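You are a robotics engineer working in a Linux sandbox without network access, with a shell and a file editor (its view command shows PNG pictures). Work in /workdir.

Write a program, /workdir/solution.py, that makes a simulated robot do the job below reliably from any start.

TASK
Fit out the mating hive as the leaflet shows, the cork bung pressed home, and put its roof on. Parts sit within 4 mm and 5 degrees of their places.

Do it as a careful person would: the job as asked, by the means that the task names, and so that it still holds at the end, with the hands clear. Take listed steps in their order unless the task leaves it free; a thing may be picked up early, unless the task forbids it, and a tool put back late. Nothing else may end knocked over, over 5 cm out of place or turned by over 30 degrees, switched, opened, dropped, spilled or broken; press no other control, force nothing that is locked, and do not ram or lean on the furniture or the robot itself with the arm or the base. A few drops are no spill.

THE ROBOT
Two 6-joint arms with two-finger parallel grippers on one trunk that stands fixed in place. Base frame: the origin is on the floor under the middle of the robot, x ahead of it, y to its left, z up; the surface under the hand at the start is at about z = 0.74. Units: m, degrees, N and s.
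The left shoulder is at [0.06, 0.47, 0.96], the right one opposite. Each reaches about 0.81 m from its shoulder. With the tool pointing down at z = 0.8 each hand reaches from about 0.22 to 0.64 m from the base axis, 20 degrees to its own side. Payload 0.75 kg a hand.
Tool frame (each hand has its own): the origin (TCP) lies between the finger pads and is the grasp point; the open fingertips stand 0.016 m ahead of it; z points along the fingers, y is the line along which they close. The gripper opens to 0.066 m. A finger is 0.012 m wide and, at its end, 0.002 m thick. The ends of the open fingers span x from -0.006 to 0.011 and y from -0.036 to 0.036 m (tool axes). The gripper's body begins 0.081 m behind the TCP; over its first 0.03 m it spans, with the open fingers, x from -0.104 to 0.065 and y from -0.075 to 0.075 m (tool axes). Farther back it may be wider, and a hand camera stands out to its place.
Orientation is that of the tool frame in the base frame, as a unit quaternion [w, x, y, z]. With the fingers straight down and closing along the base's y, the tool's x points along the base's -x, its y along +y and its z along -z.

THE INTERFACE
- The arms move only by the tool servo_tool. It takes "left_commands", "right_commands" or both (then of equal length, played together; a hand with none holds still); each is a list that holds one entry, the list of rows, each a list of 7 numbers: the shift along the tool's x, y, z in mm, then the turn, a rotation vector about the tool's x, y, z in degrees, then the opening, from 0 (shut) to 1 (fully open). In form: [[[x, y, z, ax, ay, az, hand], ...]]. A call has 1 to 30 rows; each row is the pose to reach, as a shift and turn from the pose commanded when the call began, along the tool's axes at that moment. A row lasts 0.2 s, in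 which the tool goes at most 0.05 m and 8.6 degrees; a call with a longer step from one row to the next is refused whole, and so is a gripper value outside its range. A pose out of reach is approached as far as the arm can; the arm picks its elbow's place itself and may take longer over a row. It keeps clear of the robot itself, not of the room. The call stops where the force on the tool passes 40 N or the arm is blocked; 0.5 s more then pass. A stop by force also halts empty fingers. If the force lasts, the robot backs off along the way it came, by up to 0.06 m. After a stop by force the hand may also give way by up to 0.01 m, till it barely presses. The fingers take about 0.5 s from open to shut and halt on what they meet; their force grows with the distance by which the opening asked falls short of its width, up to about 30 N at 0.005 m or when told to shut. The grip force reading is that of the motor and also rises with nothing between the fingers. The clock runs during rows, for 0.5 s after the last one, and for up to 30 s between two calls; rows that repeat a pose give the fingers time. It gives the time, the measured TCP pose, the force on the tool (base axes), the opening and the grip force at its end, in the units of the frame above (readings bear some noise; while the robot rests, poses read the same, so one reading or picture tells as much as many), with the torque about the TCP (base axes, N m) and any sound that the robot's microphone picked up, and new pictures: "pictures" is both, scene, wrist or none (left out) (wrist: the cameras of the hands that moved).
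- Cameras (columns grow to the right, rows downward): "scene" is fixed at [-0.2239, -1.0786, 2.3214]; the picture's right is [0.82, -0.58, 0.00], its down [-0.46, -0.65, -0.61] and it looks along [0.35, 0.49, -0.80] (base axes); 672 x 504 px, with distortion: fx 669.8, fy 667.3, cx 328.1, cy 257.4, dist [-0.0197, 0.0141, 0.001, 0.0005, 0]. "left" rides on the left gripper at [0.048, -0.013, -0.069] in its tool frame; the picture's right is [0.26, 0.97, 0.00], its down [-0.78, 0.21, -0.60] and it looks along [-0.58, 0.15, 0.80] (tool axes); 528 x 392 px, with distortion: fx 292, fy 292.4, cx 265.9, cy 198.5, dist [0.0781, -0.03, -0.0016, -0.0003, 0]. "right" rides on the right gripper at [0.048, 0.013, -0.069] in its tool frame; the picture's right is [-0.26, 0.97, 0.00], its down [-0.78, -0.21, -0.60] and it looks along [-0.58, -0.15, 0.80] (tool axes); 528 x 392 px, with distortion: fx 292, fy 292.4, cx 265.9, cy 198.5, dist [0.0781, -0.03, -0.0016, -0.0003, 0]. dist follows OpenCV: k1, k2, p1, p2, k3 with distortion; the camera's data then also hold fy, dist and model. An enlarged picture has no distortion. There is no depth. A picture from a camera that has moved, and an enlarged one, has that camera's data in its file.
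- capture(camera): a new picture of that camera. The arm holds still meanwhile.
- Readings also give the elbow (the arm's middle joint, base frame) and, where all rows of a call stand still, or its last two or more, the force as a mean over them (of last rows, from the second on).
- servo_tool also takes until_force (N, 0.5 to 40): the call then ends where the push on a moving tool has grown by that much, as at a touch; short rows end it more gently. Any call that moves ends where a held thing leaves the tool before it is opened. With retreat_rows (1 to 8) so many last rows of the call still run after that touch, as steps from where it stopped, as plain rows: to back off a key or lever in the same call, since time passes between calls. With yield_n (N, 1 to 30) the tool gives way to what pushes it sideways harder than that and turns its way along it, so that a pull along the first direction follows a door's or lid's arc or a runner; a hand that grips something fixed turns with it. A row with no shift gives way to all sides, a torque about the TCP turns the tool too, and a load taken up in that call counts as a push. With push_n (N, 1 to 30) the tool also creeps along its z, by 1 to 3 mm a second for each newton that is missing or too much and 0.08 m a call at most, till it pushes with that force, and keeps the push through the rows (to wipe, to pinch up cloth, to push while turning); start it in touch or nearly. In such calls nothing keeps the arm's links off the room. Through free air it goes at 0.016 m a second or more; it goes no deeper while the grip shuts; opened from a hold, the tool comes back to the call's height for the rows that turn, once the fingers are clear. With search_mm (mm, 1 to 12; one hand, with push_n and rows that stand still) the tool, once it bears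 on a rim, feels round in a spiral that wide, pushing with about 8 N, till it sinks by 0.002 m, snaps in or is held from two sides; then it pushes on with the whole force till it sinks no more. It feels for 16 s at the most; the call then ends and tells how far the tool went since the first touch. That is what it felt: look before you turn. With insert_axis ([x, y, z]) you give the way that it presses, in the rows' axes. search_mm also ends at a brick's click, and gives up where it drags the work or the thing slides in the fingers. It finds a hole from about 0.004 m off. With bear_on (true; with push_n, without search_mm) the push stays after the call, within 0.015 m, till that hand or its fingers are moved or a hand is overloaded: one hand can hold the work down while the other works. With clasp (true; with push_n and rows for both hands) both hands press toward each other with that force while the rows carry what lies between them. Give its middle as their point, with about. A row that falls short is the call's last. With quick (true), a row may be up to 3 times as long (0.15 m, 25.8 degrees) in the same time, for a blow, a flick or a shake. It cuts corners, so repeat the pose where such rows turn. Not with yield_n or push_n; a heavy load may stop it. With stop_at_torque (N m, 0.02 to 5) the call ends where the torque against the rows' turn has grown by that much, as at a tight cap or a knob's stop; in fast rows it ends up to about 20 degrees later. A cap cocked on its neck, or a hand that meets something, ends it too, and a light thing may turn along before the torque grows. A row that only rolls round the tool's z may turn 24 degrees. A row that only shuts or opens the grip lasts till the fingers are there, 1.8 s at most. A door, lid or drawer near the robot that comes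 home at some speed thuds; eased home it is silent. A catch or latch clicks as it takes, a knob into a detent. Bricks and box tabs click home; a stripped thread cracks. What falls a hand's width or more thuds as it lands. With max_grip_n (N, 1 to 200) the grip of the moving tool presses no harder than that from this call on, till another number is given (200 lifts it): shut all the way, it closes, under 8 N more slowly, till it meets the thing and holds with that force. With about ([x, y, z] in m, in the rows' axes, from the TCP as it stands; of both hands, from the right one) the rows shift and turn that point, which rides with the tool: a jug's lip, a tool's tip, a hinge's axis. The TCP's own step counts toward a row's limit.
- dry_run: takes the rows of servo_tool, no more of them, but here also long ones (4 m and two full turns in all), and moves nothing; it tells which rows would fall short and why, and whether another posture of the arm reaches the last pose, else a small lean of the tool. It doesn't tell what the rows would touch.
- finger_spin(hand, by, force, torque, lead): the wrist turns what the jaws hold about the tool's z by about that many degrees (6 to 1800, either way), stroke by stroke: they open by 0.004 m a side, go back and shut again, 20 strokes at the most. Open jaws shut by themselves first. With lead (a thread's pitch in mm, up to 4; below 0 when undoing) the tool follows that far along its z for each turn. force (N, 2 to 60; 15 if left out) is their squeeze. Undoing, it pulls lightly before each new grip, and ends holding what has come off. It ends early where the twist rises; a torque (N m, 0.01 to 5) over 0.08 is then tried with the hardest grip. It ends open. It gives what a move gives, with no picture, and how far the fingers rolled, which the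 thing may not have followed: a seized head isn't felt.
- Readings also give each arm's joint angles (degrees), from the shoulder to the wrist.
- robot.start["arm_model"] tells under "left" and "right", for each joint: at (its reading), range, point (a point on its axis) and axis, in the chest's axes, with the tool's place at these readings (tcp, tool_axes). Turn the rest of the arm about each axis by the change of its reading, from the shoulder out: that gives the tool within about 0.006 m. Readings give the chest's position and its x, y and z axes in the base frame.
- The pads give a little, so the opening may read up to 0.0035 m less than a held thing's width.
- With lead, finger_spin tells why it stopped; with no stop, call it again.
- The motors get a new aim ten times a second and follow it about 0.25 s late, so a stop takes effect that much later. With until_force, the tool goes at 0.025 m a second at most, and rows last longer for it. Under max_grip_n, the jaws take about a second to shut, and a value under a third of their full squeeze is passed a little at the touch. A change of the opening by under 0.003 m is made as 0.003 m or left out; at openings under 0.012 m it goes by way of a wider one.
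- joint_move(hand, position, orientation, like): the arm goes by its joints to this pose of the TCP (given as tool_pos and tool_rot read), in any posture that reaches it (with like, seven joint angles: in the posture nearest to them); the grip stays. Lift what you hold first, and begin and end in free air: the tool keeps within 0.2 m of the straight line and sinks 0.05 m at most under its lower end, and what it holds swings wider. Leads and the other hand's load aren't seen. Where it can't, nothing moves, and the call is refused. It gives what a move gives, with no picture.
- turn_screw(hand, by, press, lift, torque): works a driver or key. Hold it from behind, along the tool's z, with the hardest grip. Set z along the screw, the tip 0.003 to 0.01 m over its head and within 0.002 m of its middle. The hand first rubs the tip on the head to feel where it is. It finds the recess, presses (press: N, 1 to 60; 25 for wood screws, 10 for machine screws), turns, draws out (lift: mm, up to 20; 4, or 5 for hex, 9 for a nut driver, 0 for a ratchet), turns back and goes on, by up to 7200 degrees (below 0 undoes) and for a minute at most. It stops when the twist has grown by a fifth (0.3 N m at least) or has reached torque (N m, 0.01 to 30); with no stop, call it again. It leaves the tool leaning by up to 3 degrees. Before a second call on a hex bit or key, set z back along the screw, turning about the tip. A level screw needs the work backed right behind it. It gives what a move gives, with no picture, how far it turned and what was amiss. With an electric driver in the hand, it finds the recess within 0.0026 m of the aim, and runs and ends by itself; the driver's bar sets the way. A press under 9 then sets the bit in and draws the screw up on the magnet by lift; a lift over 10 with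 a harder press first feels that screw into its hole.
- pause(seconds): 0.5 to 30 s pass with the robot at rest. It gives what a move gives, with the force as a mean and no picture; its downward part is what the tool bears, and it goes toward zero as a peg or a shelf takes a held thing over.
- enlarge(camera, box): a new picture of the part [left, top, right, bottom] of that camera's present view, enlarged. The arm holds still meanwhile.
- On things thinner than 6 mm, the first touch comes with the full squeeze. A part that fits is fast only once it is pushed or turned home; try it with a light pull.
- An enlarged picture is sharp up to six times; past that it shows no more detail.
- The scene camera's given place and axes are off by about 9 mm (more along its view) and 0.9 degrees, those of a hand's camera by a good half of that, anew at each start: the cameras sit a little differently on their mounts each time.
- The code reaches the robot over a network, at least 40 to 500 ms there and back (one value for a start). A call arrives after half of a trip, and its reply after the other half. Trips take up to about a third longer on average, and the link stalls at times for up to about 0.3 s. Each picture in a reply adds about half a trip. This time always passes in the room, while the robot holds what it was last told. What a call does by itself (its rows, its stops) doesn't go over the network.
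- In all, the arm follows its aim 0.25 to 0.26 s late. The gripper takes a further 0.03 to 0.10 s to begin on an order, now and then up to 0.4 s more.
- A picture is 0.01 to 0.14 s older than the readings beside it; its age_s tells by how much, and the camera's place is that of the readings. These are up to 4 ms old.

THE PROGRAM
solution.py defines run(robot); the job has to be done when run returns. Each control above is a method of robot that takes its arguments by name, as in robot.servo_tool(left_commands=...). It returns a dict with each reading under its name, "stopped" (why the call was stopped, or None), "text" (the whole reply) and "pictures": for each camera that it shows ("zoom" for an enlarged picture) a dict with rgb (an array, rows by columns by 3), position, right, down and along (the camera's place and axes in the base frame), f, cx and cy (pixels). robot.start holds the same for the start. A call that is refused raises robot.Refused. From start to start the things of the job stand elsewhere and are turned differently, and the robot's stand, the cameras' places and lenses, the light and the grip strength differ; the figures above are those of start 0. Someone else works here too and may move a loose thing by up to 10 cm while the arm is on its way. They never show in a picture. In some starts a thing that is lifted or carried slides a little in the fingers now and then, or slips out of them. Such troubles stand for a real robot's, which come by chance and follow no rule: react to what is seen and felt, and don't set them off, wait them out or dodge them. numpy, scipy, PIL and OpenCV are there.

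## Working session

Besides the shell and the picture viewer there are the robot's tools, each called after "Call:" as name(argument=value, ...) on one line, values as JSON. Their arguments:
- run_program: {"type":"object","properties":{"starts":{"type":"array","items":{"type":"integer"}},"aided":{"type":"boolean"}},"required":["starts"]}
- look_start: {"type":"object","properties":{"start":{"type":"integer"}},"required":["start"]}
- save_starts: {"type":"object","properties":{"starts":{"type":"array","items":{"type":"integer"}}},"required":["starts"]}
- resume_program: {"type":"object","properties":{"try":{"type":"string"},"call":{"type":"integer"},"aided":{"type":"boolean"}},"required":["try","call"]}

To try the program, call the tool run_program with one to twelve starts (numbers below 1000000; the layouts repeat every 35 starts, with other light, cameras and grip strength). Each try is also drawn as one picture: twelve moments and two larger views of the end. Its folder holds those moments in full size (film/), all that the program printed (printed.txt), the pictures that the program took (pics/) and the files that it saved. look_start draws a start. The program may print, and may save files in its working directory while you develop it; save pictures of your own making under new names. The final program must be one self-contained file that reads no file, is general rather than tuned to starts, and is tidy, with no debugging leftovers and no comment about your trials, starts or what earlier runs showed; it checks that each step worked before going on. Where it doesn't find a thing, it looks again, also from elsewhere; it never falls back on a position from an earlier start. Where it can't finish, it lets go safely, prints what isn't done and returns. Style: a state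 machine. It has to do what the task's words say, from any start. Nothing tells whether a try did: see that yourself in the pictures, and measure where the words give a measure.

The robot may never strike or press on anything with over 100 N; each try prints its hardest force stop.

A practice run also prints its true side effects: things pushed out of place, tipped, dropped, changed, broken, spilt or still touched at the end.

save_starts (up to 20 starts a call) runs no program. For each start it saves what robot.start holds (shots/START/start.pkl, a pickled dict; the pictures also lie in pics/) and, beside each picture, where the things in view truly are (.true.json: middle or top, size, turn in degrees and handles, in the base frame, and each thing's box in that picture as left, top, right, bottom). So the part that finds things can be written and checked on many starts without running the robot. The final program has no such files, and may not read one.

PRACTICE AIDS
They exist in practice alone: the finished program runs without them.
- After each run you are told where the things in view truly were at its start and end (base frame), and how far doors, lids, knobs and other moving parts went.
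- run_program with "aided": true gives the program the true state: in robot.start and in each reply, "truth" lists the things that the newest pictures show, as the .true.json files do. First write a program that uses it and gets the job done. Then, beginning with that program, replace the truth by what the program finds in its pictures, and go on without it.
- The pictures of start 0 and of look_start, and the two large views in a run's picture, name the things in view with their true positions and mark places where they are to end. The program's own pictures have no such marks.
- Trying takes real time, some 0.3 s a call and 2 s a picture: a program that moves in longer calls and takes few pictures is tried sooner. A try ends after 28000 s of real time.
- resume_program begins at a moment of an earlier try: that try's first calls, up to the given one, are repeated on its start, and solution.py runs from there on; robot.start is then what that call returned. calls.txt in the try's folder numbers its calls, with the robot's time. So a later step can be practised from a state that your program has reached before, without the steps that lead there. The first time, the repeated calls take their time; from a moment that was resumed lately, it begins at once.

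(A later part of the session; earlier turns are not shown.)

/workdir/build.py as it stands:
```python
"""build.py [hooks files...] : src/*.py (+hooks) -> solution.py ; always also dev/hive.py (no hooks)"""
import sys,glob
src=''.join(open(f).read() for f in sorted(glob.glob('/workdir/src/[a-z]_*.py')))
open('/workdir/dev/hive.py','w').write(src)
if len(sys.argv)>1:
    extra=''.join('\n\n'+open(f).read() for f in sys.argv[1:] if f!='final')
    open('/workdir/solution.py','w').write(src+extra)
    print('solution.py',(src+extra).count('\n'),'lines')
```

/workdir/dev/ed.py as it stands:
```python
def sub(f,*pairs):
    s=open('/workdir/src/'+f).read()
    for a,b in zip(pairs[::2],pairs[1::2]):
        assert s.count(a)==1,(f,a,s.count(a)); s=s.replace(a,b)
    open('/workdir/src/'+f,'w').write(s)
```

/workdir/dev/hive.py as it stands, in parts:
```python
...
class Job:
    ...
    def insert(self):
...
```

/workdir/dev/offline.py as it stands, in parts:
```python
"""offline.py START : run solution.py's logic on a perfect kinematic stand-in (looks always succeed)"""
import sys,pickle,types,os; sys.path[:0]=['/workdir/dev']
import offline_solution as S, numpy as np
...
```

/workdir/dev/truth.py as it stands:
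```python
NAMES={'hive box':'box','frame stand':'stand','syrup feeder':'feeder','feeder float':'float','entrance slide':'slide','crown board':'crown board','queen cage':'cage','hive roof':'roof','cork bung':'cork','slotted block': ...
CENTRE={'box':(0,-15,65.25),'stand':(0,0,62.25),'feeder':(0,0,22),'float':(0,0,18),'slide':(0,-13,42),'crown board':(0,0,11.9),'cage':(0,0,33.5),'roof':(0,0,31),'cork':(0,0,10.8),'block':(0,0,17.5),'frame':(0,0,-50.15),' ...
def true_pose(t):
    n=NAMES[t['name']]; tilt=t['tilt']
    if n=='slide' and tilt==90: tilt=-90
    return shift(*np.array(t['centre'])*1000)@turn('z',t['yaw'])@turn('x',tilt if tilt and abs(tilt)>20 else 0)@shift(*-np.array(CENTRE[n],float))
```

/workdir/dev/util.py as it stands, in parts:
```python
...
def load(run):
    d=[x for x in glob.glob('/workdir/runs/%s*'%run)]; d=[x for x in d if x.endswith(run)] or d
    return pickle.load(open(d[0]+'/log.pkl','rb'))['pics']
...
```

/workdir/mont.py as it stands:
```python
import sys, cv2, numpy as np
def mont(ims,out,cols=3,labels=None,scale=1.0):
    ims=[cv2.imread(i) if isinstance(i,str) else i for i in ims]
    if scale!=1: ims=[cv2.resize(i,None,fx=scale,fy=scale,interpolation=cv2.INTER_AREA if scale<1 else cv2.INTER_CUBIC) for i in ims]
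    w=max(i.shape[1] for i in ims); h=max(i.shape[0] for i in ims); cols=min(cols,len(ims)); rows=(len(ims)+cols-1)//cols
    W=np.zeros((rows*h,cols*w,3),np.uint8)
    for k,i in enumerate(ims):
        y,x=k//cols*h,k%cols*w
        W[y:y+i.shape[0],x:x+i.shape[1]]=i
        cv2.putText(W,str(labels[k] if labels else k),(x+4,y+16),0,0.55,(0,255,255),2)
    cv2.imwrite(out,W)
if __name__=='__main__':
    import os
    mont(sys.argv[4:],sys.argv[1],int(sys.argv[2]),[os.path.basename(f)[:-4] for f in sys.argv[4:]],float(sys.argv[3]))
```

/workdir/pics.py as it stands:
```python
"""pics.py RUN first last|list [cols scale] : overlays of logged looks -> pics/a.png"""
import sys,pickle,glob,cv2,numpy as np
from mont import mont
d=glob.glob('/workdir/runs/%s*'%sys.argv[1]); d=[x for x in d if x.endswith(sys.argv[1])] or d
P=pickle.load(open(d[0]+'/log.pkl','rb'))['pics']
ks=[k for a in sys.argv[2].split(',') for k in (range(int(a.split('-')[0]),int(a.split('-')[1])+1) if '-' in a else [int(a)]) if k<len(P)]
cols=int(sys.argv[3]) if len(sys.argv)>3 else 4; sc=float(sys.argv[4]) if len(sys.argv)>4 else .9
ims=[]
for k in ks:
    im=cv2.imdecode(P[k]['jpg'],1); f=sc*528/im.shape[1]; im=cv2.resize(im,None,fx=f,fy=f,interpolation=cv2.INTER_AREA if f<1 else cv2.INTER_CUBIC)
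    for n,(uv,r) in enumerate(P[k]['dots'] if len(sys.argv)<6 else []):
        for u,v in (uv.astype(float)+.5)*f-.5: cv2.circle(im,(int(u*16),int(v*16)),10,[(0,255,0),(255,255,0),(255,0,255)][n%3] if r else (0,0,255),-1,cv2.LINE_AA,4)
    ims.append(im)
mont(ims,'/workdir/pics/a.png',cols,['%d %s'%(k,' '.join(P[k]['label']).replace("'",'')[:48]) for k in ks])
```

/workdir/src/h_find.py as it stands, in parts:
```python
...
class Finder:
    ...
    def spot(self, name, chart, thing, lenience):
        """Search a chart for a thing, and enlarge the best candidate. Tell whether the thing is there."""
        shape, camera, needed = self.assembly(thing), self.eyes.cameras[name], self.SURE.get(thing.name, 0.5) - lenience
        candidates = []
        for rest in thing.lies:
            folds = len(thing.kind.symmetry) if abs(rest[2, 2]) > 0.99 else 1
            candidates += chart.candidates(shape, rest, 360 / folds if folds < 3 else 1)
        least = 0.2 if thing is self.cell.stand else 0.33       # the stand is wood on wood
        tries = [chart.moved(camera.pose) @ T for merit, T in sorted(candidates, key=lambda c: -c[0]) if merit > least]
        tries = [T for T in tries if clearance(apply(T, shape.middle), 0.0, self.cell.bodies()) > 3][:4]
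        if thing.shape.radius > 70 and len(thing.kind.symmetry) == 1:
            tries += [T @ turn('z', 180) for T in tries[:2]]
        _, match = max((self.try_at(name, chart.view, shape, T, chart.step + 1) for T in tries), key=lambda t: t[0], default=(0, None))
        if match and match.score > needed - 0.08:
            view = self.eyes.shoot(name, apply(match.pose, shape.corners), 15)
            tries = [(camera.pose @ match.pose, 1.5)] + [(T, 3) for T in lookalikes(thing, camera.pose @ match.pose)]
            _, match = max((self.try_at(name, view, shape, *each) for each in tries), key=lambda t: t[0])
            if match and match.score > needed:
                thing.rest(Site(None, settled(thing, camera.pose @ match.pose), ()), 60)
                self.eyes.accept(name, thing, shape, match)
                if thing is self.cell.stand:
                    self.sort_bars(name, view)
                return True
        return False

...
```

```bash
cd /workdir; python3 - <<'E'
import sys; sys.path.insert(0,'/workdir/dev')
from ed import sub
sub('h_find.py',
"        least = 0.2 if thing is self.cell.stand else 0.33       # the stand is wood on wood\n",
"        least = 0.2 if thing is self.cell.stand and self.cell.fitted else 0.33      # as the stand empties, it is wood on wood\n")
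E
python3 build.py; ./off.sh; cd dev; cat offline.py | head -30; time (for n in 20 24; do OMP_NUM_THREADS=1 python3 offline.py $n & done; wait)
```

```text
solution.py 2292 lines
"""offline.py START : run solution.py's logic on a perfect kinematic stand-in (looks always succeed)"""
import sys,pickle,types,os; sys.path[:0]=['/workdir/dev']
import offline_solution as S, numpy as np
from offline_solution import *
LAY=pickle.load(open('/workdir/dev/layouts_random.pkl','rb'))
class Fake:
    class Refused(Exception): pass
    def __init__(s,n):
        s.start=pickle.load(open(f'/workdir/shots/{n%20}/start.pkl','rb')); s.start['truth']=LAY[n]; s.r={k:v for k,v in s.start.items() if k!='truth'}; s.r['stopped']=None; s.r['text']=''
    def capture(s,camera): return dict(pictures=s.start['pictures'])
    def pause(s,seconds): return dict(s.r)
    def servo_tool(s,**k):
        job=DEV['job']
        for arm in job.cell.arms:
            rows=k.get(arm.side+'_commands')
            if not rows: continue
            R=np.array(rows[0]); assert len(R)<=30
            P=[EYE4]+[exp6(np.r_[r[:3],np.radians(r[3:6])]) for r in R]
            for a,b in zip(P,P[1:]): assert apart(a,b)[0]<50 and apart(a,b)[1]<8.6,apart(a,b)
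            q=arm.q.copy(); C=joint_frames(arm.aim)[-1]
            for p in P[1:]:
                aim=joint_angles(C@p); m,h=arm.play(q)
                for _ in range(3): q=np.clip(q,aim-m-h,aim-m+h); m,h=arm.play(q)
            T=arm.shoulder@joint_frames(q)[-1]; x,y,z,w=Rotation.from_matrix(T[:3,:3]).as_quat()
            s.r[arm.side+'_tool_pos']=T[:3,3]/1000; s.r[arm.side+'_tool_rot']=[w,x,y,z]
            s.r[arm.side+'_opening']=R[-1,6]*.066 if R[-1,6]>0 else (arm.grip.width-1)/1000
            s.r['time_s']+=len(R)*.2+.5
        return dict(s.r)
Eyes.look=lambda *a:True; Arm.push=lambda *a:None; Eyes.calibrate=lambda *a:True
os.makedirs('/tmp/off',exist_ok=True); os.chdir('/tmp/off')
The hive is fitted out and roofed.
fitted 12 troubles 0 calls 310 cpu 135
24 680.4999999999993
The hive is fitted out and roofed.
fitted 12 troubles 0 calls 295 cpu 194
20 661.199999999999
real	3m16.597s
user	5m24.672s
sys	0m5.131s
```

```bash
cd /workdir; python3 build.py dev/truth.py dev/hooks.py; cp -r src /tmp/src_025
```

```text
solution.py 2292 lines
```

Call:
run_program(starts=[32,33,34,90,125,59], aided=false)

```text
start 32: the program ran to its end; ended at 1705 s after 836 calls; force stops 0; side effects: none; picture: runs/025_start32/film.png
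truly, at the start (base frame, m): hive box middle [0.656, -0.236, 0.805], turned -174.0 degrees; comb frame middle [0.495, 0.116, 0.814], turned -70.0 degrees; comb frame middle [0.512, 0.069, 0.814], turned -70.0 degrees; comb frame middle [0.528, 0.022, 0.814], turned -70.0 degrees; queen excluder middle [0.545, -0.025, 0.809], turned -70.0 degrees; syrup feeder middle [0.406, -0.272, 0.762], turned -6.0 degrees; feeder float middle [0.3, -0.321, 0.758], turned -103.0 degrees; feeder float middle [0.378, -0.44, 0.758], turned 42.0 degrees; entrance slide middle [0.289, -0.537, 0.744], turned -4.0 degrees; crown board middle [0.431, 0.341, 0.752], turned -129.0 degrees; queen cage middle [0.381, -0.724, 0.773], turned 175.0 degrees; hive roof middle [0.572, -0.481, 0.771], turned -82.0 degrees; cork bung middle [0.299, -0.22, 0.751], turned 134.0 degrees; frame stand middle [0.52, 0.046, 0.802], turned -70.0 degrees; slotted block middle [0.355, -0.605, 0.757], turned -90.0 degrees
truly, at the end (base frame, m): hive box middle [0.47, -0.244, 0.805], turned -172.0 degrees; entrance slide middle [0.505, -0.169, 0.796], turned -172.0 degrees; crown board middle [0.473, -0.26, 0.877], turned -172.0 degrees; hive roof middle [0.472, -0.258, 0.892], turned 8.0 degrees; slotted block middle [0.356, -0.605, 0.757], turned -91.0 degrees
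The hive is fitted out and roofed.
fitted 12 troubles 1 calls 836 cpu 380

start 33: the program ran to its end; ended at 1389 s after 738 calls; force stops 0; side effects: none; picture: runs/025_start33/film.png
truly, at the start (base frame, m): hive box middle [0.406, 0.024, 0.805], turned -89.0 degrees; comb frame middle [0.395, 0.335, 0.814], turned -79.0 degrees; comb frame middle [0.404, 0.286, 0.814], turned -79.0 degrees; comb frame middle [0.413, 0.237, 0.814], turned -79.0 degrees; queen excluder middle [0.423, 0.188, 0.809], turned -79.0 degrees; syrup feeder middle [0.356, -0.174, 0.762], turned -70.0 degrees; feeder float middle [0.377, -0.267, 0.758], turned 172.0 degrees; feeder float middle [0.535, 0.002, 0.758], turned 21.0 degrees; entrance slide middle [0.506, -0.154, 0.744], turned 127.0 degrees; crown board middle [0.489, 0.506, 0.752], turned 14.0 degrees; queen cage middle [0.56, -0.071, 0.773], turned -127.0 degrees; hive roof middle [0.6, -0.334, 0.771], turned 97.0 degrees; cork bung middle [0.288, 0.198, 0.751], turned -70.0 degrees; frame stand middle [0.409, 0.261, 0.802], turned -79.0 degrees; slotted block middle [0.355, -0.355, 0.757], turned -90.0 degrees
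truly, at the end (base frame, m): hive box middle [0.337, 0.018, 0.805], turned -86.0 degrees; entrance slide middle [0.265, 0.06, 0.796], turned -86.0 degrees; crown board middle [0.352, 0.02, 0.877], turned -86.0 degrees; hive roof middle [0.351, 0.02, 0.892], turned 94.0 degrees; cork bung middle [0.357, -0.048, 0.876], turned -67.0 degrees; slotted block middle [0.355, -0.355, 0.757], turned -90.0 degrees
The hive is fitted out and roofed.
fitted 12 troubles 1 calls 738 cpu 347

start 34: the program ran to its end; ended at 1309 s after 671 calls; force stops 0; side effects: none; picture: runs/025_start34/film.png
truly, at the start (base frame, m): hive box middle [0.508, -0.064, 0.805], turned -88.0 degrees; comb frame middle [0.475, 0.254, 0.814], turned -123.0 degrees; comb frame middle [0.448, 0.212, 0.814], turned -123.0 degrees; comb frame middle [0.421, 0.17, 0.814], turned -123.0 degrees; queen excluder middle [0.394, 0.128, 0.809], turned -123.0 degrees; syrup feeder middle [0.43, -0.264, 0.762], turned -70.0 degrees; feeder float middle [0.329, -0.33, 0.758], turned -177.0 degrees; feeder float middle [0.368, 0.016, 0.758], turned -57.0 degrees; entrance slide middle [0.44, -0.357, 0.744], turned -99.0 degrees; crown board middle [0.524, 0.448, 0.752], turned -134.0 degrees; queen cage middle [0.383, -0.551, 0.773], turned 104.0 degrees; hive roof middle [0.632, -0.335, 0.771], turned 3.0 degrees; cork bung middle [0.664, -0.175, 0.751], turned -143.0 degrees; frame stand middle [0.434, 0.191, 0.802], turned -123.0 degrees; slotted block middle [0.405, -0.455, 0.757], turned -90.0 degrees
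truly, at the end (base frame, m): hive box middle [0.407, -0.064, 0.805], turned -88.0 degrees; comb frame middle [0.419, 0.015, 0.814], turned -88.0 degrees; syrup feeder middle [0.425, -0.132, 0.84], turned -88.0 degrees; feeder float middle [0.398, -0.132, 0.84], turned -55.0 degrees; feeder float middle [0.453, -0.131, 0.84], turned -73.0 degrees; entrance slide middle [0.336, -0.022, 0.796], turned -88.0 degrees; crown board middle [0.422, -0.063, 0.877], turned -88.0 degrees; hive roof middle [0.423, -0.063, 0.892], turned 92.0 degrees; slotted block middle [0.405, -0.455, 0.757], turned -90.0 degrees
The hive is fitted out and roofed.
fitted 12 troubles 1 calls 671 cpu 352

start 90: the program ran to its end; ended at 1547 s after 779 calls; force stops 0; side effects: none; picture: runs/025_start90/film.png
truly, at the start (base frame, m): hive box middle [0.543, 0.0, 0.805], turned -1.0 degrees; comb frame middle [0.415, 0.293, 0.814], turned -96.0 degrees; comb frame middle [0.41, 0.244, 0.814], turned -96.0 degrees; comb frame middle [0.405, 0.194, 0.814], turned -96.0 degrees; queen excluder middle [0.4, 0.144, 0.809], turned -96.0 degrees; syrup feeder middle [0.439, -0.163, 0.762], turned 58.0 degrees; feeder float middle [0.353, -0.503, 0.758], turned 130.0 degrees; feeder float middle [0.301, -0.202, 0.758], turned 3.0 degrees; entrance slide middle [0.289, -0.328, 0.744], turned 169.0 degrees; crown board middle [0.511, 0.477, 0.752], turned 55.0 degrees; queen cage middle [0.537, -0.22, 0.773], turned -9.0 degrees; hive roof middle [0.564, -0.373, 0.771], turned -8.0 degrees; cork bung middle [0.38, 0.056, 0.751], turned 110.0 degrees; frame stand middle [0.408, 0.219, 0.802], turned -96.0 degrees; slotted block middle [0.361, -0.352, 0.757], turned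 -96.0 degrees
truly, at the end (base frame, m): hive box middle [0.383, 0.005, 0.805], turned 0.0 degrees; comb frame middle [0.304, 0.02, 0.814], turned 180.0 degrees; syrup feeder middle [0.452, 0.02, 0.84], turned 0.0 degrees; feeder float middle [0.452, 0.049, 0.84], turned 37.0 degrees; crown board middle [0.382, 0.02, 0.877], turned 0.0 degrees; hive roof middle [0.382, 0.019, 0.892], turned 0.0 degrees; slotted block middle [0.39, -0.352, 0.757], turned -96.0 degrees
The hive is fitted out and roofed.
fitted 12 troubles 0 calls 779 cpu 480

start 125: the program ran to its end; ended at 1946 s after 955 calls; force stops 0; side effects: none; picture: runs/025_start125/film.png
truly, at the start (base frame, m): hive box middle [0.543, 0.0, 0.805], turned -1.0 degrees; comb frame middle [0.415, 0.293, 0.814], turned -96.0 degrees; comb frame middle [0.41, 0.244, 0.814], turned -96.0 degrees; comb frame middle [0.405, 0.194, 0.814], turned -96.0 degrees; queen excluder middle [0.4, 0.144, 0.809], turned -96.0 degrees; syrup feeder middle [0.439, -0.163, 0.762], turned 58.0 degrees; feeder float middle [0.353, -0.503, 0.758], turned 130.0 degrees; feeder float middle [0.301, -0.202, 0.758], turned 3.0 degrees; entrance slide middle [0.289, -0.328, 0.744], turned 169.0 degrees; crown board middle [0.511, 0.477, 0.752], turned 55.0 degrees; queen cage middle [0.537, -0.22, 0.773], turned -9.0 degrees; hive roof middle [0.564, -0.373, 0.771], turned -8.0 degrees; cork bung middle [0.38, 0.056, 0.751], turned 110.0 degrees; frame stand middle [0.408, 0.219, 0.802], turned -96.0 degrees; slotted block middle [0.361, -0.352, 0.757], turned -96.0 degrees
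truly, at the end (base frame, m): hive box middle [0.38, -0.055, 0.805], turned -1.0 degrees; comb frame middle [0.302, -0.039, 0.814], turned 180.0 degrees; syrup feeder middle [0.449, -0.041, 0.84], turned -1.0 degrees; feeder float middle [0.451, -0.012, 0.84], turned 35.0 degrees; feeder float middle [0.449, -0.067, 0.84], turned 11.0 degrees; entrance slide middle [0.334, -0.123, 0.796], turned -1.0 degrees; crown board middle [0.38, -0.04, 0.877], turned -1.0 degrees; hive roof middle [0.381, -0.04, 0.892], turned 179.0 degrees; slotted block middle [0.39, -0.351, 0.757], turned -96.0 degrees
The hive is fitted out and roofed.
fitted 12 troubles 4 calls 955 cpu 575

start 59: the program ran to its end; ended at 1476 s after 786 calls; force stops 0; side effects: none; picture: runs/025_start59/film.png
truly, at the start (base frame, m): hive box middle [0.396, -0.13, 0.805], turned -78.0 degrees; comb frame middle [0.391, 0.232, 0.814], turned -75.0 degrees; comb frame middle [0.403, 0.183, 0.814], turned -75.0 degrees; comb frame middle [0.416, 0.135, 0.814], turned -75.0 degrees; queen excluder middle [0.429, 0.087, 0.809], turned -75.0 degrees; syrup feeder middle [0.355, -0.301, 0.762], turned -89.0 degrees; feeder float middle [0.311, -0.394, 0.758], turned -119.0 degrees; feeder float middle [0.561, -0.152, 0.758], turned 173.0 degrees; entrance slide middle [0.288, -0.606, 0.744], turned 76.0 degrees; crown board middle [0.506, 0.42, 0.752], turned 109.0 degrees; queen cage middle [0.374, -0.602, 0.773], turned -164.0 degrees; hive roof middle [0.559, -0.427, 0.771], turned -115.0 degrees; cork bung middle [0.281, 0.089, 0.751], turned -105.0 degrees; frame stand middle [0.41, 0.159, 0.802], turned -75.0 degrees
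truly, at the end (base frame, m): hive box middle [0.343, -0.12, 0.805], turned -79.0 degrees; syrup feeder middle [0.371, -0.183, 0.84], turned 101.0 degrees; entrance slide middle [0.267, -0.089, 0.796], turned -79.0 degrees; crown board middle [0.358, -0.117, 0.877], turned -79.0 degrees; queen cage middle [0.347, -0.055, 0.854], turned -173.0 degrees; hive roof middle [0.358, -0.117, 0.892], turned 101.0 degrees; slotted block middle [0.355, -0.505, 0.757], turned -90.0 degrees
The hive is fitted out and roofed.
fitted 12 troubles 1 calls 786 cpu 351
```

```bash
cd /workdir; for s in 32 33 34 90 125 59; do echo "-- $s"; grep -h "recover\|start_over\|STOPPED\|gate .* False\|TEXT" runs/025_start$s/log.txt | cut -c1-150; done
```

```text
-- 32
 703 1479.0 TEXT heard: snap
 768 1588.5 == recover roof Lost(roof)
-- 33
  80  227.5 == recover box Lost(box)
 626 1193.5   gate 6.0 False height 6.2 at [ 0.2 -0.7  6.  -0.6 -0.5  0.2] (4.8s)
 634 1208.4 TEXT heard: snap
-- 34
 540 1059.2 == recover cork Lost(cork)
 574 1142.5 TEXT heard: snap
-- 90
 283  675.8   gate 93.5 False height 30.5 at [-1.3  1.2 29.8  0.6  0.4 -0.1] (4.4s)
 455  985.2   gate 107.5 False height 89.0 at [-0.8  0.5 87.9  0.9  0.6 -0.1] (11.7s)
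 546 1129.2   gate 30.5 False height 30.8 at [-0.2  1.5 30.8  0.3  0.1 -0.2] (3.4s)
 684 1378.3 TEXT heard: snap
-- 125
 535 1111.5 == recover slide Lost(slide)
 552 1145.0 == recover slide Lost(slide)
 568 1178.0 == recover slide Lost(slide)
 585 1210.3 == recover slide Lost(slide)
 589 1220.6 == start_over slide 
 796 1671.7   gate 6.0 False height 6.2 at [ 2.1 -1.1  3.6 -0.1 -1.4 -0. ] (5.0s)
 844 1757.0 TEXT heard: snap
-- 59
  81  193.8 == recover feeder Lost(box)
 104  251.7   gate 47.5 False height 47.9 at [ 0.7  0.5 46.3  0.4 -2.6  0. ] (4.6s)
 113  262.7   gate 47.5 False height 47.6 at [ 0.6  0.8 46.5  0.3 -1.7  0. ] (4.1s)
 127  279.4   gate 47.5 False height 45.3 at [-0.8 -0.  44.5 -0.8  0.1  0.4] (4.6s)
 685 1304.2 TEXT heard: snap
```

View /workdir/runs/025_start90/film.png

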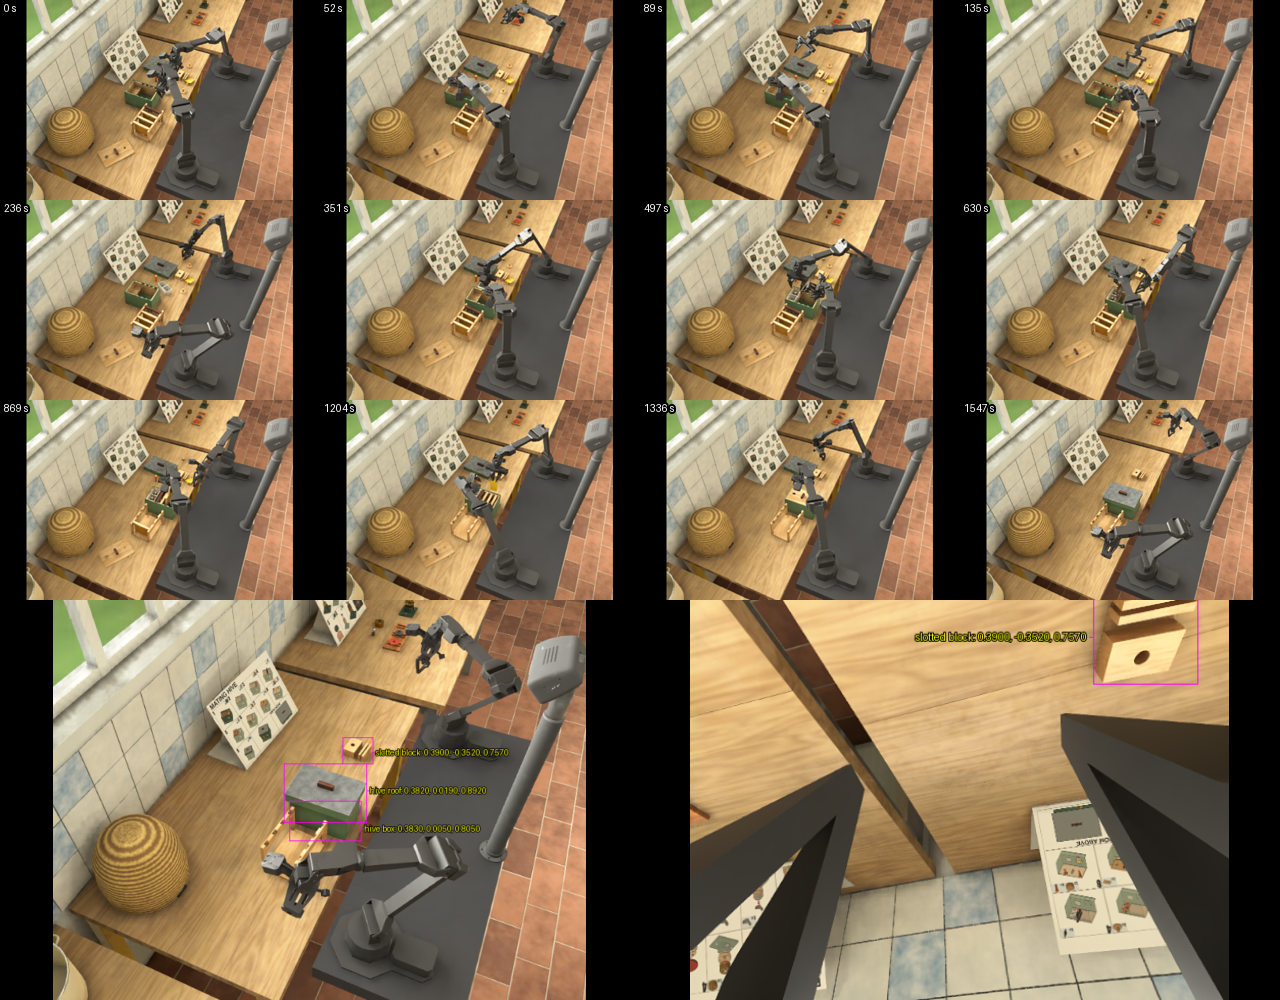

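```bash
cd /workdir; grep -v "settle\|swing" runs/025_start125/log.txt | awk '$1>=495 && $1<=640' | cut -c1-150 | head -110
```

```text
 496 1046.0   pic 133 right box True 0.70/0 0.70/0 len 894 moved [-0.  -0.1  0.1  0.  -0.   0. ] 
 496 1046.0   pic 133 right frame True 0.73/2 0.73/0 len 1203 moved [ 0.3  0.1 -0.1  0.  -0.1 -0. ] 
 497 1046.0   pic 134 left box True 0.70/3 0.70/1 len 1458 moved [ 0.1 -0.2  0.3 -0.  -0.1 -0. ] 
 497 1046.0   pic 134 left frame True 0.67/8 0.67/0 len 443 moved [-0.   0.1  0.   0.   0.   0.1] 
 499 1051.0   lower 100.5 height 100.2 at [  0.5  -0.1 100.1  -0.1  -0.1  -0.3] 
 501 1052.0   pic 135 right box True 0.70/0 0.70/0 len 944 moved [-0.  -0.1 -0.  -0.  -0.  -0. ] 
 501 1052.0   pic 135 right frame True 0.52/3 0.70/3 len 1210 moved [ 0.9 -0.5 -6.8  0.3  0.  -0.3] 
 502 1052.0   pic 136 left box True 0.70/0 0.70/0 len 1386 moved [-0.1 -0.1 -0.1 -0.   0.  -0. ] 
 502 1052.0   pic 136 left frame True 0.64/10 0.64/4 len 453 moved [-0.7  0.4  0.2  0.  -0.1  0.2] 
 505 1060.5   lower 24.5 height 24.7 at [ 0.2  0.4 24.4 -0.2  0.  -0.3] 
 505 1060.5   gate 107.5 True height 24.7 at [ 0.2  0.4 24.4 -0.2  0.  -0.3] (6.0s)
 507 1061.5   pic 137 right box True 0.76/1 0.76/0 len 679 moved [ 0.   0.1  0.   0.  -0.  -0. ] 
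 507 1061.5   pic 137 right frame True 0.73/1 0.72/1 len 546 moved [-0.1  0.3  0.1 -0.1 -0.1  0.1] 
 508 1061.5   pic 138 left box True 0.73/5 0.73/2 len 421 moved [-0.3 -0.2  0.1 -0.   0.1 -0. ] 
 508 1061.5   pic 138 left frame True 0.70/6 0.70/1 len 453 moved [-0.1  0.1  0.   0.  -0.   0.1] 
 512 1068.9   lower 11.5 height 10.1 at [ 0.3 -0.4  9.9 -0.2 -0.1 -0.1] 
 514 1070.0   pic 139 right box True 0.77/3 0.77/0 len 870 moved [-0.1  0.1  0.1  0.   0.  -0. ] 
 514 1070.0   pic 139 right frame True 0.74/1 0.74/0 len 412 moved [ 0.  -0.   0.4 -0.2 -0.4  0.1] 
 515 1070.0   pic 140 left box True 0.73/1 0.73/3 len 408 moved [-0.1 -0.1  0.1 -0.  -0.  -0. ] 
 515 1070.0   pic 140 left frame True 0.71/4 0.71/1 len 451 moved [-0.   0.1  0.1  0.1  0.2  0.1] 
 516 1073.7   lower -1.5 height -0.0 at [-0.1  0.1 -0.2 -0.1 -0.2  0.3] 
 516 1073.7   gate 18.5 True height -0.0 at [-0.1  0.1 -0.2 -0.1 -0.2  0.3] (3.8s)
 516 1073.7 == release frame 
 517 1074.9     jaws left 21 -> 20.8 force 0.1 
 520 1079.8     jaws left 66 -> 65.9 force 0.0 
 522 1080.9   pic 141 left box True 0.72/2 0.72/0 len 1043 moved [ 0.2  0.5 -0.1  0.  -0.   0. ] 
 522 1080.9   pic 141 left frame True 0.81/1 0.65/10 len 509 moved [-0.2 -0.3  1.4 -0.6 -0.5  0.7] 
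 523 1080.9   pic 142 right box True 0.78/1 0.78/0 len 1221 moved [-0.1 -0.  -0.   0.   0.   0. ] 
 523 1080.9   pic 142 right frame True 0.78/3 0.77/0 len 382 moved [-0.3  0.7 -1.3  0.5 -0.2 -0.1] 
 523 1080.9 RELEASED frame off [-0.4  0.4  0.1 -0.1 -0.6  0.6]  (2.1s)
 523 1080.9 PLAN slide 0.0 R24>box 
 523 1080.9 STAGE None (2.1s)
 523 1080.9 PLAN slide 0.0 R24>box 
 523 1080.9 == reach slide 
 527 1101.2   pic 143 right slide True 0.53/2 0.54/0 len 577 moved [-0.6 -0.6 -0.6  0.  -0.   0.1] 
 527 1101.2 == grasp slide 
 530 1104.4   pic 144 right slide True 0.44/0 0.44/0 len 480 moved [ 0.  -0.1 -0.1 -0.  -0.  -0. ] 
 534 1110.3     jaws right 0 -> 0.0 force 25.5 
 535 1111.5     jaws right 30 -> 30.0 force 0.1 
 535 1111.5 == recover slide Lost(slide)
 536 1114.0 == seek slide 
 540 1123.0   pic 145 right slide True 0.45/1 0.46/0 len 648 moved [-2.1 -0.1 -2.3  0.1  0.2  0.3] 
 540 1123.0 PLAN slide 0.3 R35>box 
 540 1123.0 STAGE None (2.0s)
 540 1123.0 PLAN slide 0.3 R35>box 
 540 1123.0 == reach slide 
 544 1134.5   pic 146 right slide True 0.51/2 0.51/0 len 577 moved [-0.  -0.2  0.9 -0.2 -0.1  0. ] 
 544 1134.5 == grasp slide 
 547 1137.8   pic 147 right slide True 0.44/1 0.44/0 len 497 moved [ 0.1 -0.2 -0.1 -0.1 -0.   0. ] 
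 551 1143.8     jaws right 0 -> 0.0 force 25.6 
 552 1145.0     jaws right 30 -> 30.0 force 0.0 
 552 1145.0 == recover slide Lost(slide)
 553 1147.3 == seek slide 
 557 1156.3   pic 148 right slide True 0.45/0 0.46/0 len 648 moved [-1.4 -0.2 -1.3  0.2  0.3  0.1] 
 557 1156.3 PLAN slide 0.4 R24>box 
 557 1156.3 STAGE None (2.1s)
 557 1156.3 PLAN slide 0.4 R24>box 
 557 1156.3 == reach slide 
 561 1168.8   pic 149 right slide True 0.44/1 0.43/0 len 291 moved [ 0.5  0.1 -0.1  0.3  0.  -0. ] 
 561 1168.8 == grasp slide 
 564 1172.1   pic 150 right slide True 0.50/7 0.49/0 len 486 moved [-0.1  0.1  0.2 -0.4 -0.1  0.1] 
 567 1176.8     jaws right 0 -> 0.0 force 26.1 
 568 1178.0     jaws right 30 -> 30.0 force 0.1 
 568 1178.0 == recover slide Lost(slide)
 569 1180.5 == seek slide 
 572 1188.0   pic 151 right slide True 0.49/1 0.49/2 len 586 moved [-0.4  0.8 -0.4  1.1 -0.2  0.7] 
 572 1188.0 PLAN slide 0.4 R35>box 
 572 1188.0 STAGE None 
 572 1188.0 PLAN slide 0.4 R35>box 
 572 1188.0 == reach slide 
 575 1197.5   pic 152 right slide True 0.49/4 0.48/0 len 450 moved [ 0.  -0.9  0.1 -1.2 -0.1 -0.3] 
 575 1197.5 == grasp slide 
 578 1200.8   pic 153 right slide True 0.52/1 0.53/0 len 486 moved [-0.1 -0.3  0.  -0.1  0.  -0.1] 
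 584 1209.1     jaws right 0 -> 0.0 force 25.6 
 585 1210.3     jaws right 30 -> 30.0 force 0.1 
 585 1210.3 == recover slide Lost(slide)
 586 1212.7 == seek slide 
 589 1220.6   pic 154 right slide True 0.46/1 0.46/1 len 590 moved [-0.2 -1.5 -0.1 -1.6 -0.1 -0.3] 
 589 1220.6 == start_over slide 
 590 1224.3 == survey slide 
 594 1232.3 calibrate right True ['0.77/5', '0.77/3', '0.77/3'] [-2.1  2.  -2.1 -0.2 -0.  -0.4] 
 596 1232.3   pic 156 right try roof 1.03 0.77 [ 542.5 -378.6  751.3]
 596 1232.3 FOUND roof [ 558.6 -365.5  740. ] 
 597 1232.3   pic 158 right try cork 0.68 0.63 [ 425.2 -557.   752.9]
 597 1232.3 FOUND cork [ 426.1 -556.8  740. ] 
 597 1232.3 look_down [ 520 -620  440    0    0] missing [box, stand, crown board, block, slide, cage] (19.4s)
 600 1258.7 calibrate left True ['0.77/7', '0.77/4', '0.77/3'] [-1.8  2.2 -6.1 -0.3 -0.  -0.5] 
 602 1258.7   pic 160 left try crown board 0.94 0.78 [507.4 457.  746.4]
 602 1258.7 FOUND crown board [508.4 479.2 740. ] 
 602 1258.7 look_down [520 400 440   0   0] missing [box, stand, block, slide, cage] (11.3s)
 605 1274.2   pic 161 left crown board True 0.65/1 0.65/1 len 885 moved [-1.8  2.5 -1.7  0.1  0.1 -0.1] 
 606 1274.2   pic 162 left try box 0.97 0.73 [379.9 -53.4 808.7]
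 606 1274.2 FOUND box [380.3 -37.7 740. ] 
 607 1274.2   pic 164 left try stand 0.65 0.61 [405.6 222.  802.7]
 607 1274.2 FOUND stand [405.4 221.9 740.1] 
 607 1274.2 look_down [520 130 440   0   0] missing [block, slide, cage] (20.2s)
 610 1298.5   pic 165 right roof True 0.77/4 0.77/2 len 1025 moved [-4.7  3.1 -0.2  0.3  0.1  0. ] 
 611 1298.5   pic 166 right try block 0.83 0.80 [ 367.  -347.9  758.2]
 611 1298.5 FOUND block [ 367.5 -348.3  740. ] 
 612 1298.5   pic 168 right try cage 0.80 0.73 [ 544.4 -215.3  772.6]
 612 1298.5 FOUND cage [ 544.5 -216.4  740. ] 
 612 1298.5 look_down [ 520 -370  440    0    0] missing [slide] (10.7s)
 615 1313.4   pic 169 right box True 0.64/2 0.64/1 len 2746 moved [ 4.4  1.3 -0.8  0.1  0.  -0.2] 
 615 1313.4   pic 169 right block True 0.68/1 0.68/1 len 963 moved [ 0.1 -0.4  0.2 -0.1 -0.1 -0.1] 
 615 1313.4   pic 169 right roof True 0.74/4 0.74/2 len 1145 moved [ 0.3  0.5 -1.2 -0.1 -0.2  0.1] 
 615 1313.4 look_down [ 520 -120  440    0    0] missing [slide] (7.0s)
 618 1326.0   pic 170 right block True 0.67/1 0.68/1 len 816 moved [ 0.3  2.3  0.8  0.2  0.  -0.1] 
 618 1326.0 look_down [ 400. -620.  340.   25.    0.] missing [slide] (4.4s)
 622 1342.6   pic 171 left stand True 0.54/6 0.54/4 len 1812 moved [ 2.4  3.8  2.6  0.6 -0.5 -0.4] 
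 622 1342.6   pic 171 left crown board True 0.67/6 0.67/1 len 1196 moved [ 0.9  1.6 -0.2  0.1 -0.2  0.1] 
```

```bash
cd /workdir; grep -h "slide" runs/025_start125/log.txt | awk '$1<60 || ($1>622 && $1<720)' | cut -c1-130 | head -40; grep -n "PLAN\|FOUND slide\|try slide" runs/025_start125/log.txt | cut -c1-110| head -20; python3 pics.py 025_start125 143-148 3 0.75
```

```text
   7    8.2 look_down [ 520 -620  440    0    0] missing [box, stand, crown board, block, feeder, slide, cage, float, cork] (16.0s
  12   31.4 look_down [520 400 440   0   0] missing [box, stand, block, feeder, slide, cage, float, cork] (13.0s)
  18   48.6 look_down [520 130 440   0   0] missing [block, slide, cage, float, cork] (17.1s)
  23   70.0 look_down [ 520 -370  440    0    0] missing [slide, float, cork] (8.7s)
  28   83.1 look_down [ 520 -120  440    0    0] missing [slide] (6.7s)
  31   95.6 look_down [ 400. -620.  340.   25.    0.] missing [slide] (3.6s)
  35  111.5 look_down [400. 400. 340.  25.   0.] missing [slide] (4.5s)
  38  120.2 look_down [400. 130. 340.  25.   0.] missing [slide] (3.5s)
  42  127.6 look_down [ 400. -370.  340.   25.    0.] missing [slide] (4.6s)
  46  136.5 look_down [ 400. -120.  340.   25.    0.] missing [slide] (4.7s)
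  50  151.4 look_down [ 620. -620.  380.  -25.    0.] missing [slide] (4.2s)
  55  168.6 look_down [620. 400. 380. -25.   0.] missing [slide] (5.1s)
  58  177.8 look_down [620. 130. 380. -25.   0.] missing [slide] (5.5s)
 625 1351.6 look_down [400. 130. 340.  25.   0.] missing [slide] (4.4s)
 628 1359.8 look_down [ 400. -370.  340.   25.    0.] missing [slide] (4.2s)
 632 1368.0   pic 175 right try slide 0.73 0.59 [ 297.1 -309.7  754.9]
 632 1368.0 FOUND slide [ 288.  -351.1  742.3] 
 664 1433.2 PLAN slide 6.7 R35>block R12>box (5.0s)
 664 1433.2 PLAN slide 6.7 R35>block R12>box (5.5s)
 664 1433.2 == reach slide 
 667 1451.0   pic 183 right slide True 0.44/7 0.81/27 len 382 moved [ -1.9   9.6 -14.   13.9   2.   -1.5] 
 667 1451.0 PLAN slide 6.8 R35>block R12>box (5.4s)
 667 1451.0 == reach slide 
 670 1460.0   pic 184 right slide True 0.80/2 0.80/0 len 335 moved [ 0.1 -0.  -0.6  0.2 -0.  -0. ] 
 670 1460.0 == grasp slide 
 673 1463.3   pic 185 right slide True 0.77/1 0.77/0 len 404 moved [ 0.1  0.1 -0.3  0.1 -0.1  0. ] 
 683 1476.7   pic 186 right slide True 0.77/0 0.77/0 len 369 moved [ 0.1  0.7  0.3  0.1 -0.   0.1] 
 683 1476.7 == carry slide 
 686 1491.2 == insert slide 
 689 1493.7   pic 187 left slide True 0.71/1 0.70/1 len 557 moved [-0.7  0.6  0.4 -0.4  0.1 -0.2] 
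 690 1493.7   pic 188 right slide True 0.78/0 0.78/0 len 367 moved [-0. -0. -0.  0.  0.  0.] 
 698 1504.7   pic 189 left slide True 0.72/0 0.70/1 len 539 moved [ 0.   0.4 -0.2 -0.  -0.1  0.1] 
 699 1504.7   pic 190 right slide True 0.78/0 0.79/0 len 369 moved [-0. -0. -0.  0.  0.  0.] 
 700 1508.6 == release slide 
 706 1515.6   pic 191 right slide True 0.75/7 0.73/1 len 359 moved [-0.3  0.8  0.4  4.   0.1  0.7] 
 707 1515.6   pic 192 left slide True 0.70/1 0.63/2 len 446 moved [ 0.1  0.   0.5 -0.1 -0.1 -0.4] 
 707 1515.6 RELEASED slide off [-0.2  0.8  0.9  3.8  0.   0.3]  
 707 1515.6 PLAN slide 0.3 R4>box 
 707 1515.6 == reach slide 
 711 1526.2   pic 193 right slide True 0.69/0 0.69/0 len 347 moved [-0.   0.  -0.1  0.   0.1 -0.1] 
94:  79  250.5 FOUND slide [ 286.4 -367.8  739.7] 
106:  91  291.6 PLAN feeder inf NONE (3.5s)
107:  91  291.6 PLAN feeder inf NONE (3.6s)
108:  91  291.6 PLAN feeder 4.2 R24>box 
109:  91  291.6 PLAN feeder inf NONE (2.9s)
110:  91  291.6 PLAN feeder inf NONE (2.7s)
112:  91  291.6 PLAN cork 0.6 R24>(430,-560) 
134: 118  364.3 PLAN feeder inf NONE (3.1s)
135: 118  364.3 PLAN feeder inf NONE (3.3s)
136: 118  364.3 PLAN feeder 4.6 R24>box 
137: 118  364.3 PLAN feeder inf NONE (2.8s)
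138: 118  364.3 PLAN feeder inf NONE (3.2s)
140: 118  364.3 PLAN feeder 0.2 R12>(390,-220) 
162: 144  433.5 PLAN feeder inf NONE (3.4s)
163: 144  433.5 PLAN feeder inf NONE (3.4s)
164: 144  433.5 PLAN feeder 0.2 R12>box 
165: 144  433.5 PLAN feeder 1.8 R35>box 
166: 144  433.5 PLAN feeder 0.6 R24>box 
167: 144  433.5 PLAN feeder inf NONE (2.7s)
168: 144  433.5 PLAN feeder 32.3 R45>box 
```

View /workdir/pics/a.png

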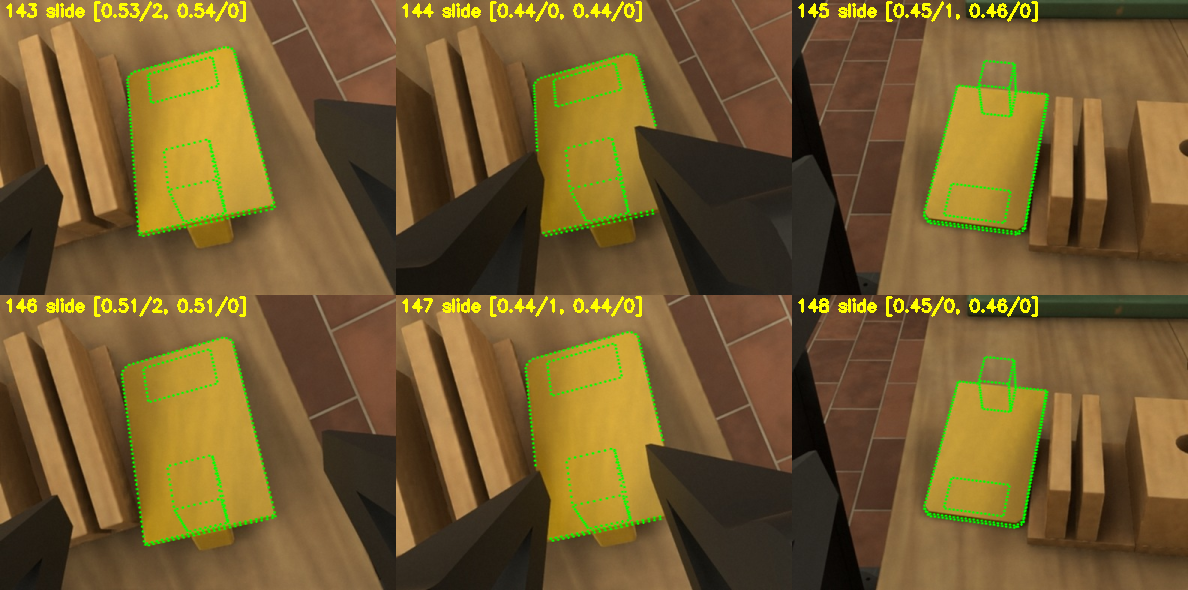

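```bash
cd /workdir; grep -v "settle\|swing" runs/025_start125/log.txt | awk '$1<=80' | grep "slide\|block" | cut -c1-120 | sed -n 4,40p; grep  "try slide\|FOUND slide" runs/025_start{90,32,33,34,59}/log.txt | cut -c1-140; ls runs/025_start125/pics | head -70 | grep png | tr '\n' ' '
```

```text
  22   70.0   pic 13 right try block 0.83 0.81 [ 366.  -348.4  757.8]
  22   70.0 FOUND block [ 366.1 -348.5  740. ] 
  23   70.0 look_down [ 520 -370  440    0    0] missing [slide, float, cork] (8.7s)
  26   83.1   pic 16 right block True 0.66/2 0.66/1 len 936 moved [ 0.8  0.4  0.9 -0.1 -0.1 -0. ] 
  28   83.1 look_down [ 520 -120  440    0    0] missing [slide] (6.7s)
  31   95.6   pic 20 right block True 0.66/1 0.67/1 len 806 moved [0.  0.8 0.8 0.1 0.1 0. ] 
  31   95.6 look_down [ 400. -620.  340.   25.    0.] missing [slide] (3.6s)
  35  111.5 look_down [400. 400. 340.  25.   0.] missing [slide] (4.5s)
  38  120.2 look_down [400. 130. 340.  25.   0.] missing [slide] (3.5s)
  41  127.6   pic 23 right block True 0.79/1 0.79/2 len 1288 moved [-0.1 -0.2  0.1  0.1  0.1  0. ] 
  42  127.6 look_down [ 400. -370.  340.   25.    0.] missing [slide] (4.6s)
  46  136.5 look_down [ 400. -120.  340.   25.    0.] missing [slide] (4.7s)
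  50  151.4 look_down [ 620. -620.  380.  -25.    0.] missing [slide] (4.2s)
  55  168.6 look_down [620. 400. 380. -25.   0.] missing [slide] (5.1s)
  58  177.8 look_down [620. 130. 380. -25.   0.] missing [slide] (5.5s)
  61  187.3   pic 28 right block True 0.69/2 0.69/2 len 453 moved [ 0.1 -0.6  0.6 -0.2 -0.  -0.1] 
  61  187.3 look_down [ 620. -370.  380.  -25.    0.] missing [slide] (5.3s)
  65  204.6 look_down [ 620. -120.  380.  -25.    0.] missing [slide] (6.0s)
  69  221.7 look_down [ 460. -620.  400.  -30.    0.] missing [slide] (4.5s)
  72  230.7 look_down [460. 400. 400. -30.   0.] missing [slide] (5.6s)
  75  240.3 look_down [460. 130. 400. -30.   0.] missing [slide] (6.2s)
  78  250.5   pic 33 right block True 0.76/1 0.76/0 len 1032 moved [-0.2  0.8 -0.1  0.1  0.   0. ] 
  79  250.5 FOUND slide [ 286.4 -367.8  739.7] 
runs/025_start90/log.txt:  45  136.6   pic 24 right try slide 0.64 0.54 [ 297.8 -310.5  754.4]
runs/025_start90/log.txt:  45  136.6 FOUND slide [ 286.  -351.1  742.3] 
runs/025_start32/log.txt:   8    8.6   pic 5 right try slide 0.96 0.81 [ 286.8 -544.5  744.2]
runs/025_start32/log.txt:   8    8.6 FOUND slide [ 288.9 -500.8  742.3] 
runs/025_start33/log.txt:  23   69.3   pic 15 right try slide 0.95 0.86 [ 476.7 -162.1  747.2]
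runs/025_start33/log.txt:  23   69.3 FOUND slide [ 442.7 -189.6  746.1] 
runs/025_start34/log.txt:  28   81.8   pic 19 right try slide 0.90 0.79 [ 442.7 -356.9  744.8]
runs/025_start34/log.txt:  28   81.8 FOUND slide [ 486.  -363.7  742.9] 
runs/025_start59/log.txt:   8    8.2   pic 3 right try slide 0.96 0.87 [ 286.2 -603.3  744.8]
runs/025_start59/log.txt:   8    8.2 FOUND slide [ 244.  -592.2  742.8] 
000_left.png 000_right.png 000_scene.png 005_right.png 006_right.png 007_zoom.png 009_zoom.png 014_left.png 015_left.png 016_zoom.png 021_left.png 022_zoom.png 024_zoom.png 025_zoom.png 030_right.png 031_zoom.png 032_zoom.png 036_right.png 037_zoom.png 039_zoom.png 043_right.png 049_left.png 053_left.png 057_right.png 058_zoom.png 062_right.png 063_zoom.png 068_right.png 074_left.png 078_left.png 082_right.png 087_right.png 092_right.png 096_left.png 099_left.png 
```

```bash
cd /workdir; python3 mont.py pics/a.png 3 0.8 runs/025_start125/pics/{030_right,036_right,057_right,062_right,082_right}.png $(ls runs/025_start125/pics/*_right.png | sed -n 13p); ls runs/025_start125/pics/*_right.png | sed -n 10,14p; python3 - <<'E'
import pickle
for n in (20,):
    import json,glob
    for t in json.load(open(glob.glob(f'/workdir/shots/{n}/pics/*scene.true.json')[0])) if True else []:
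        if isinstance(t,dict) and t.get('name') in('entrance slide','slotted block'): print(t)
E
```

```text
runs/025_start125/pics/082_right.png
runs/025_start125/pics/087_right.png
runs/025_start125/pics/092_right.png
runs/025_start125/pics/1002_right.png
runs/025_start125/pics/1009_right.png
```

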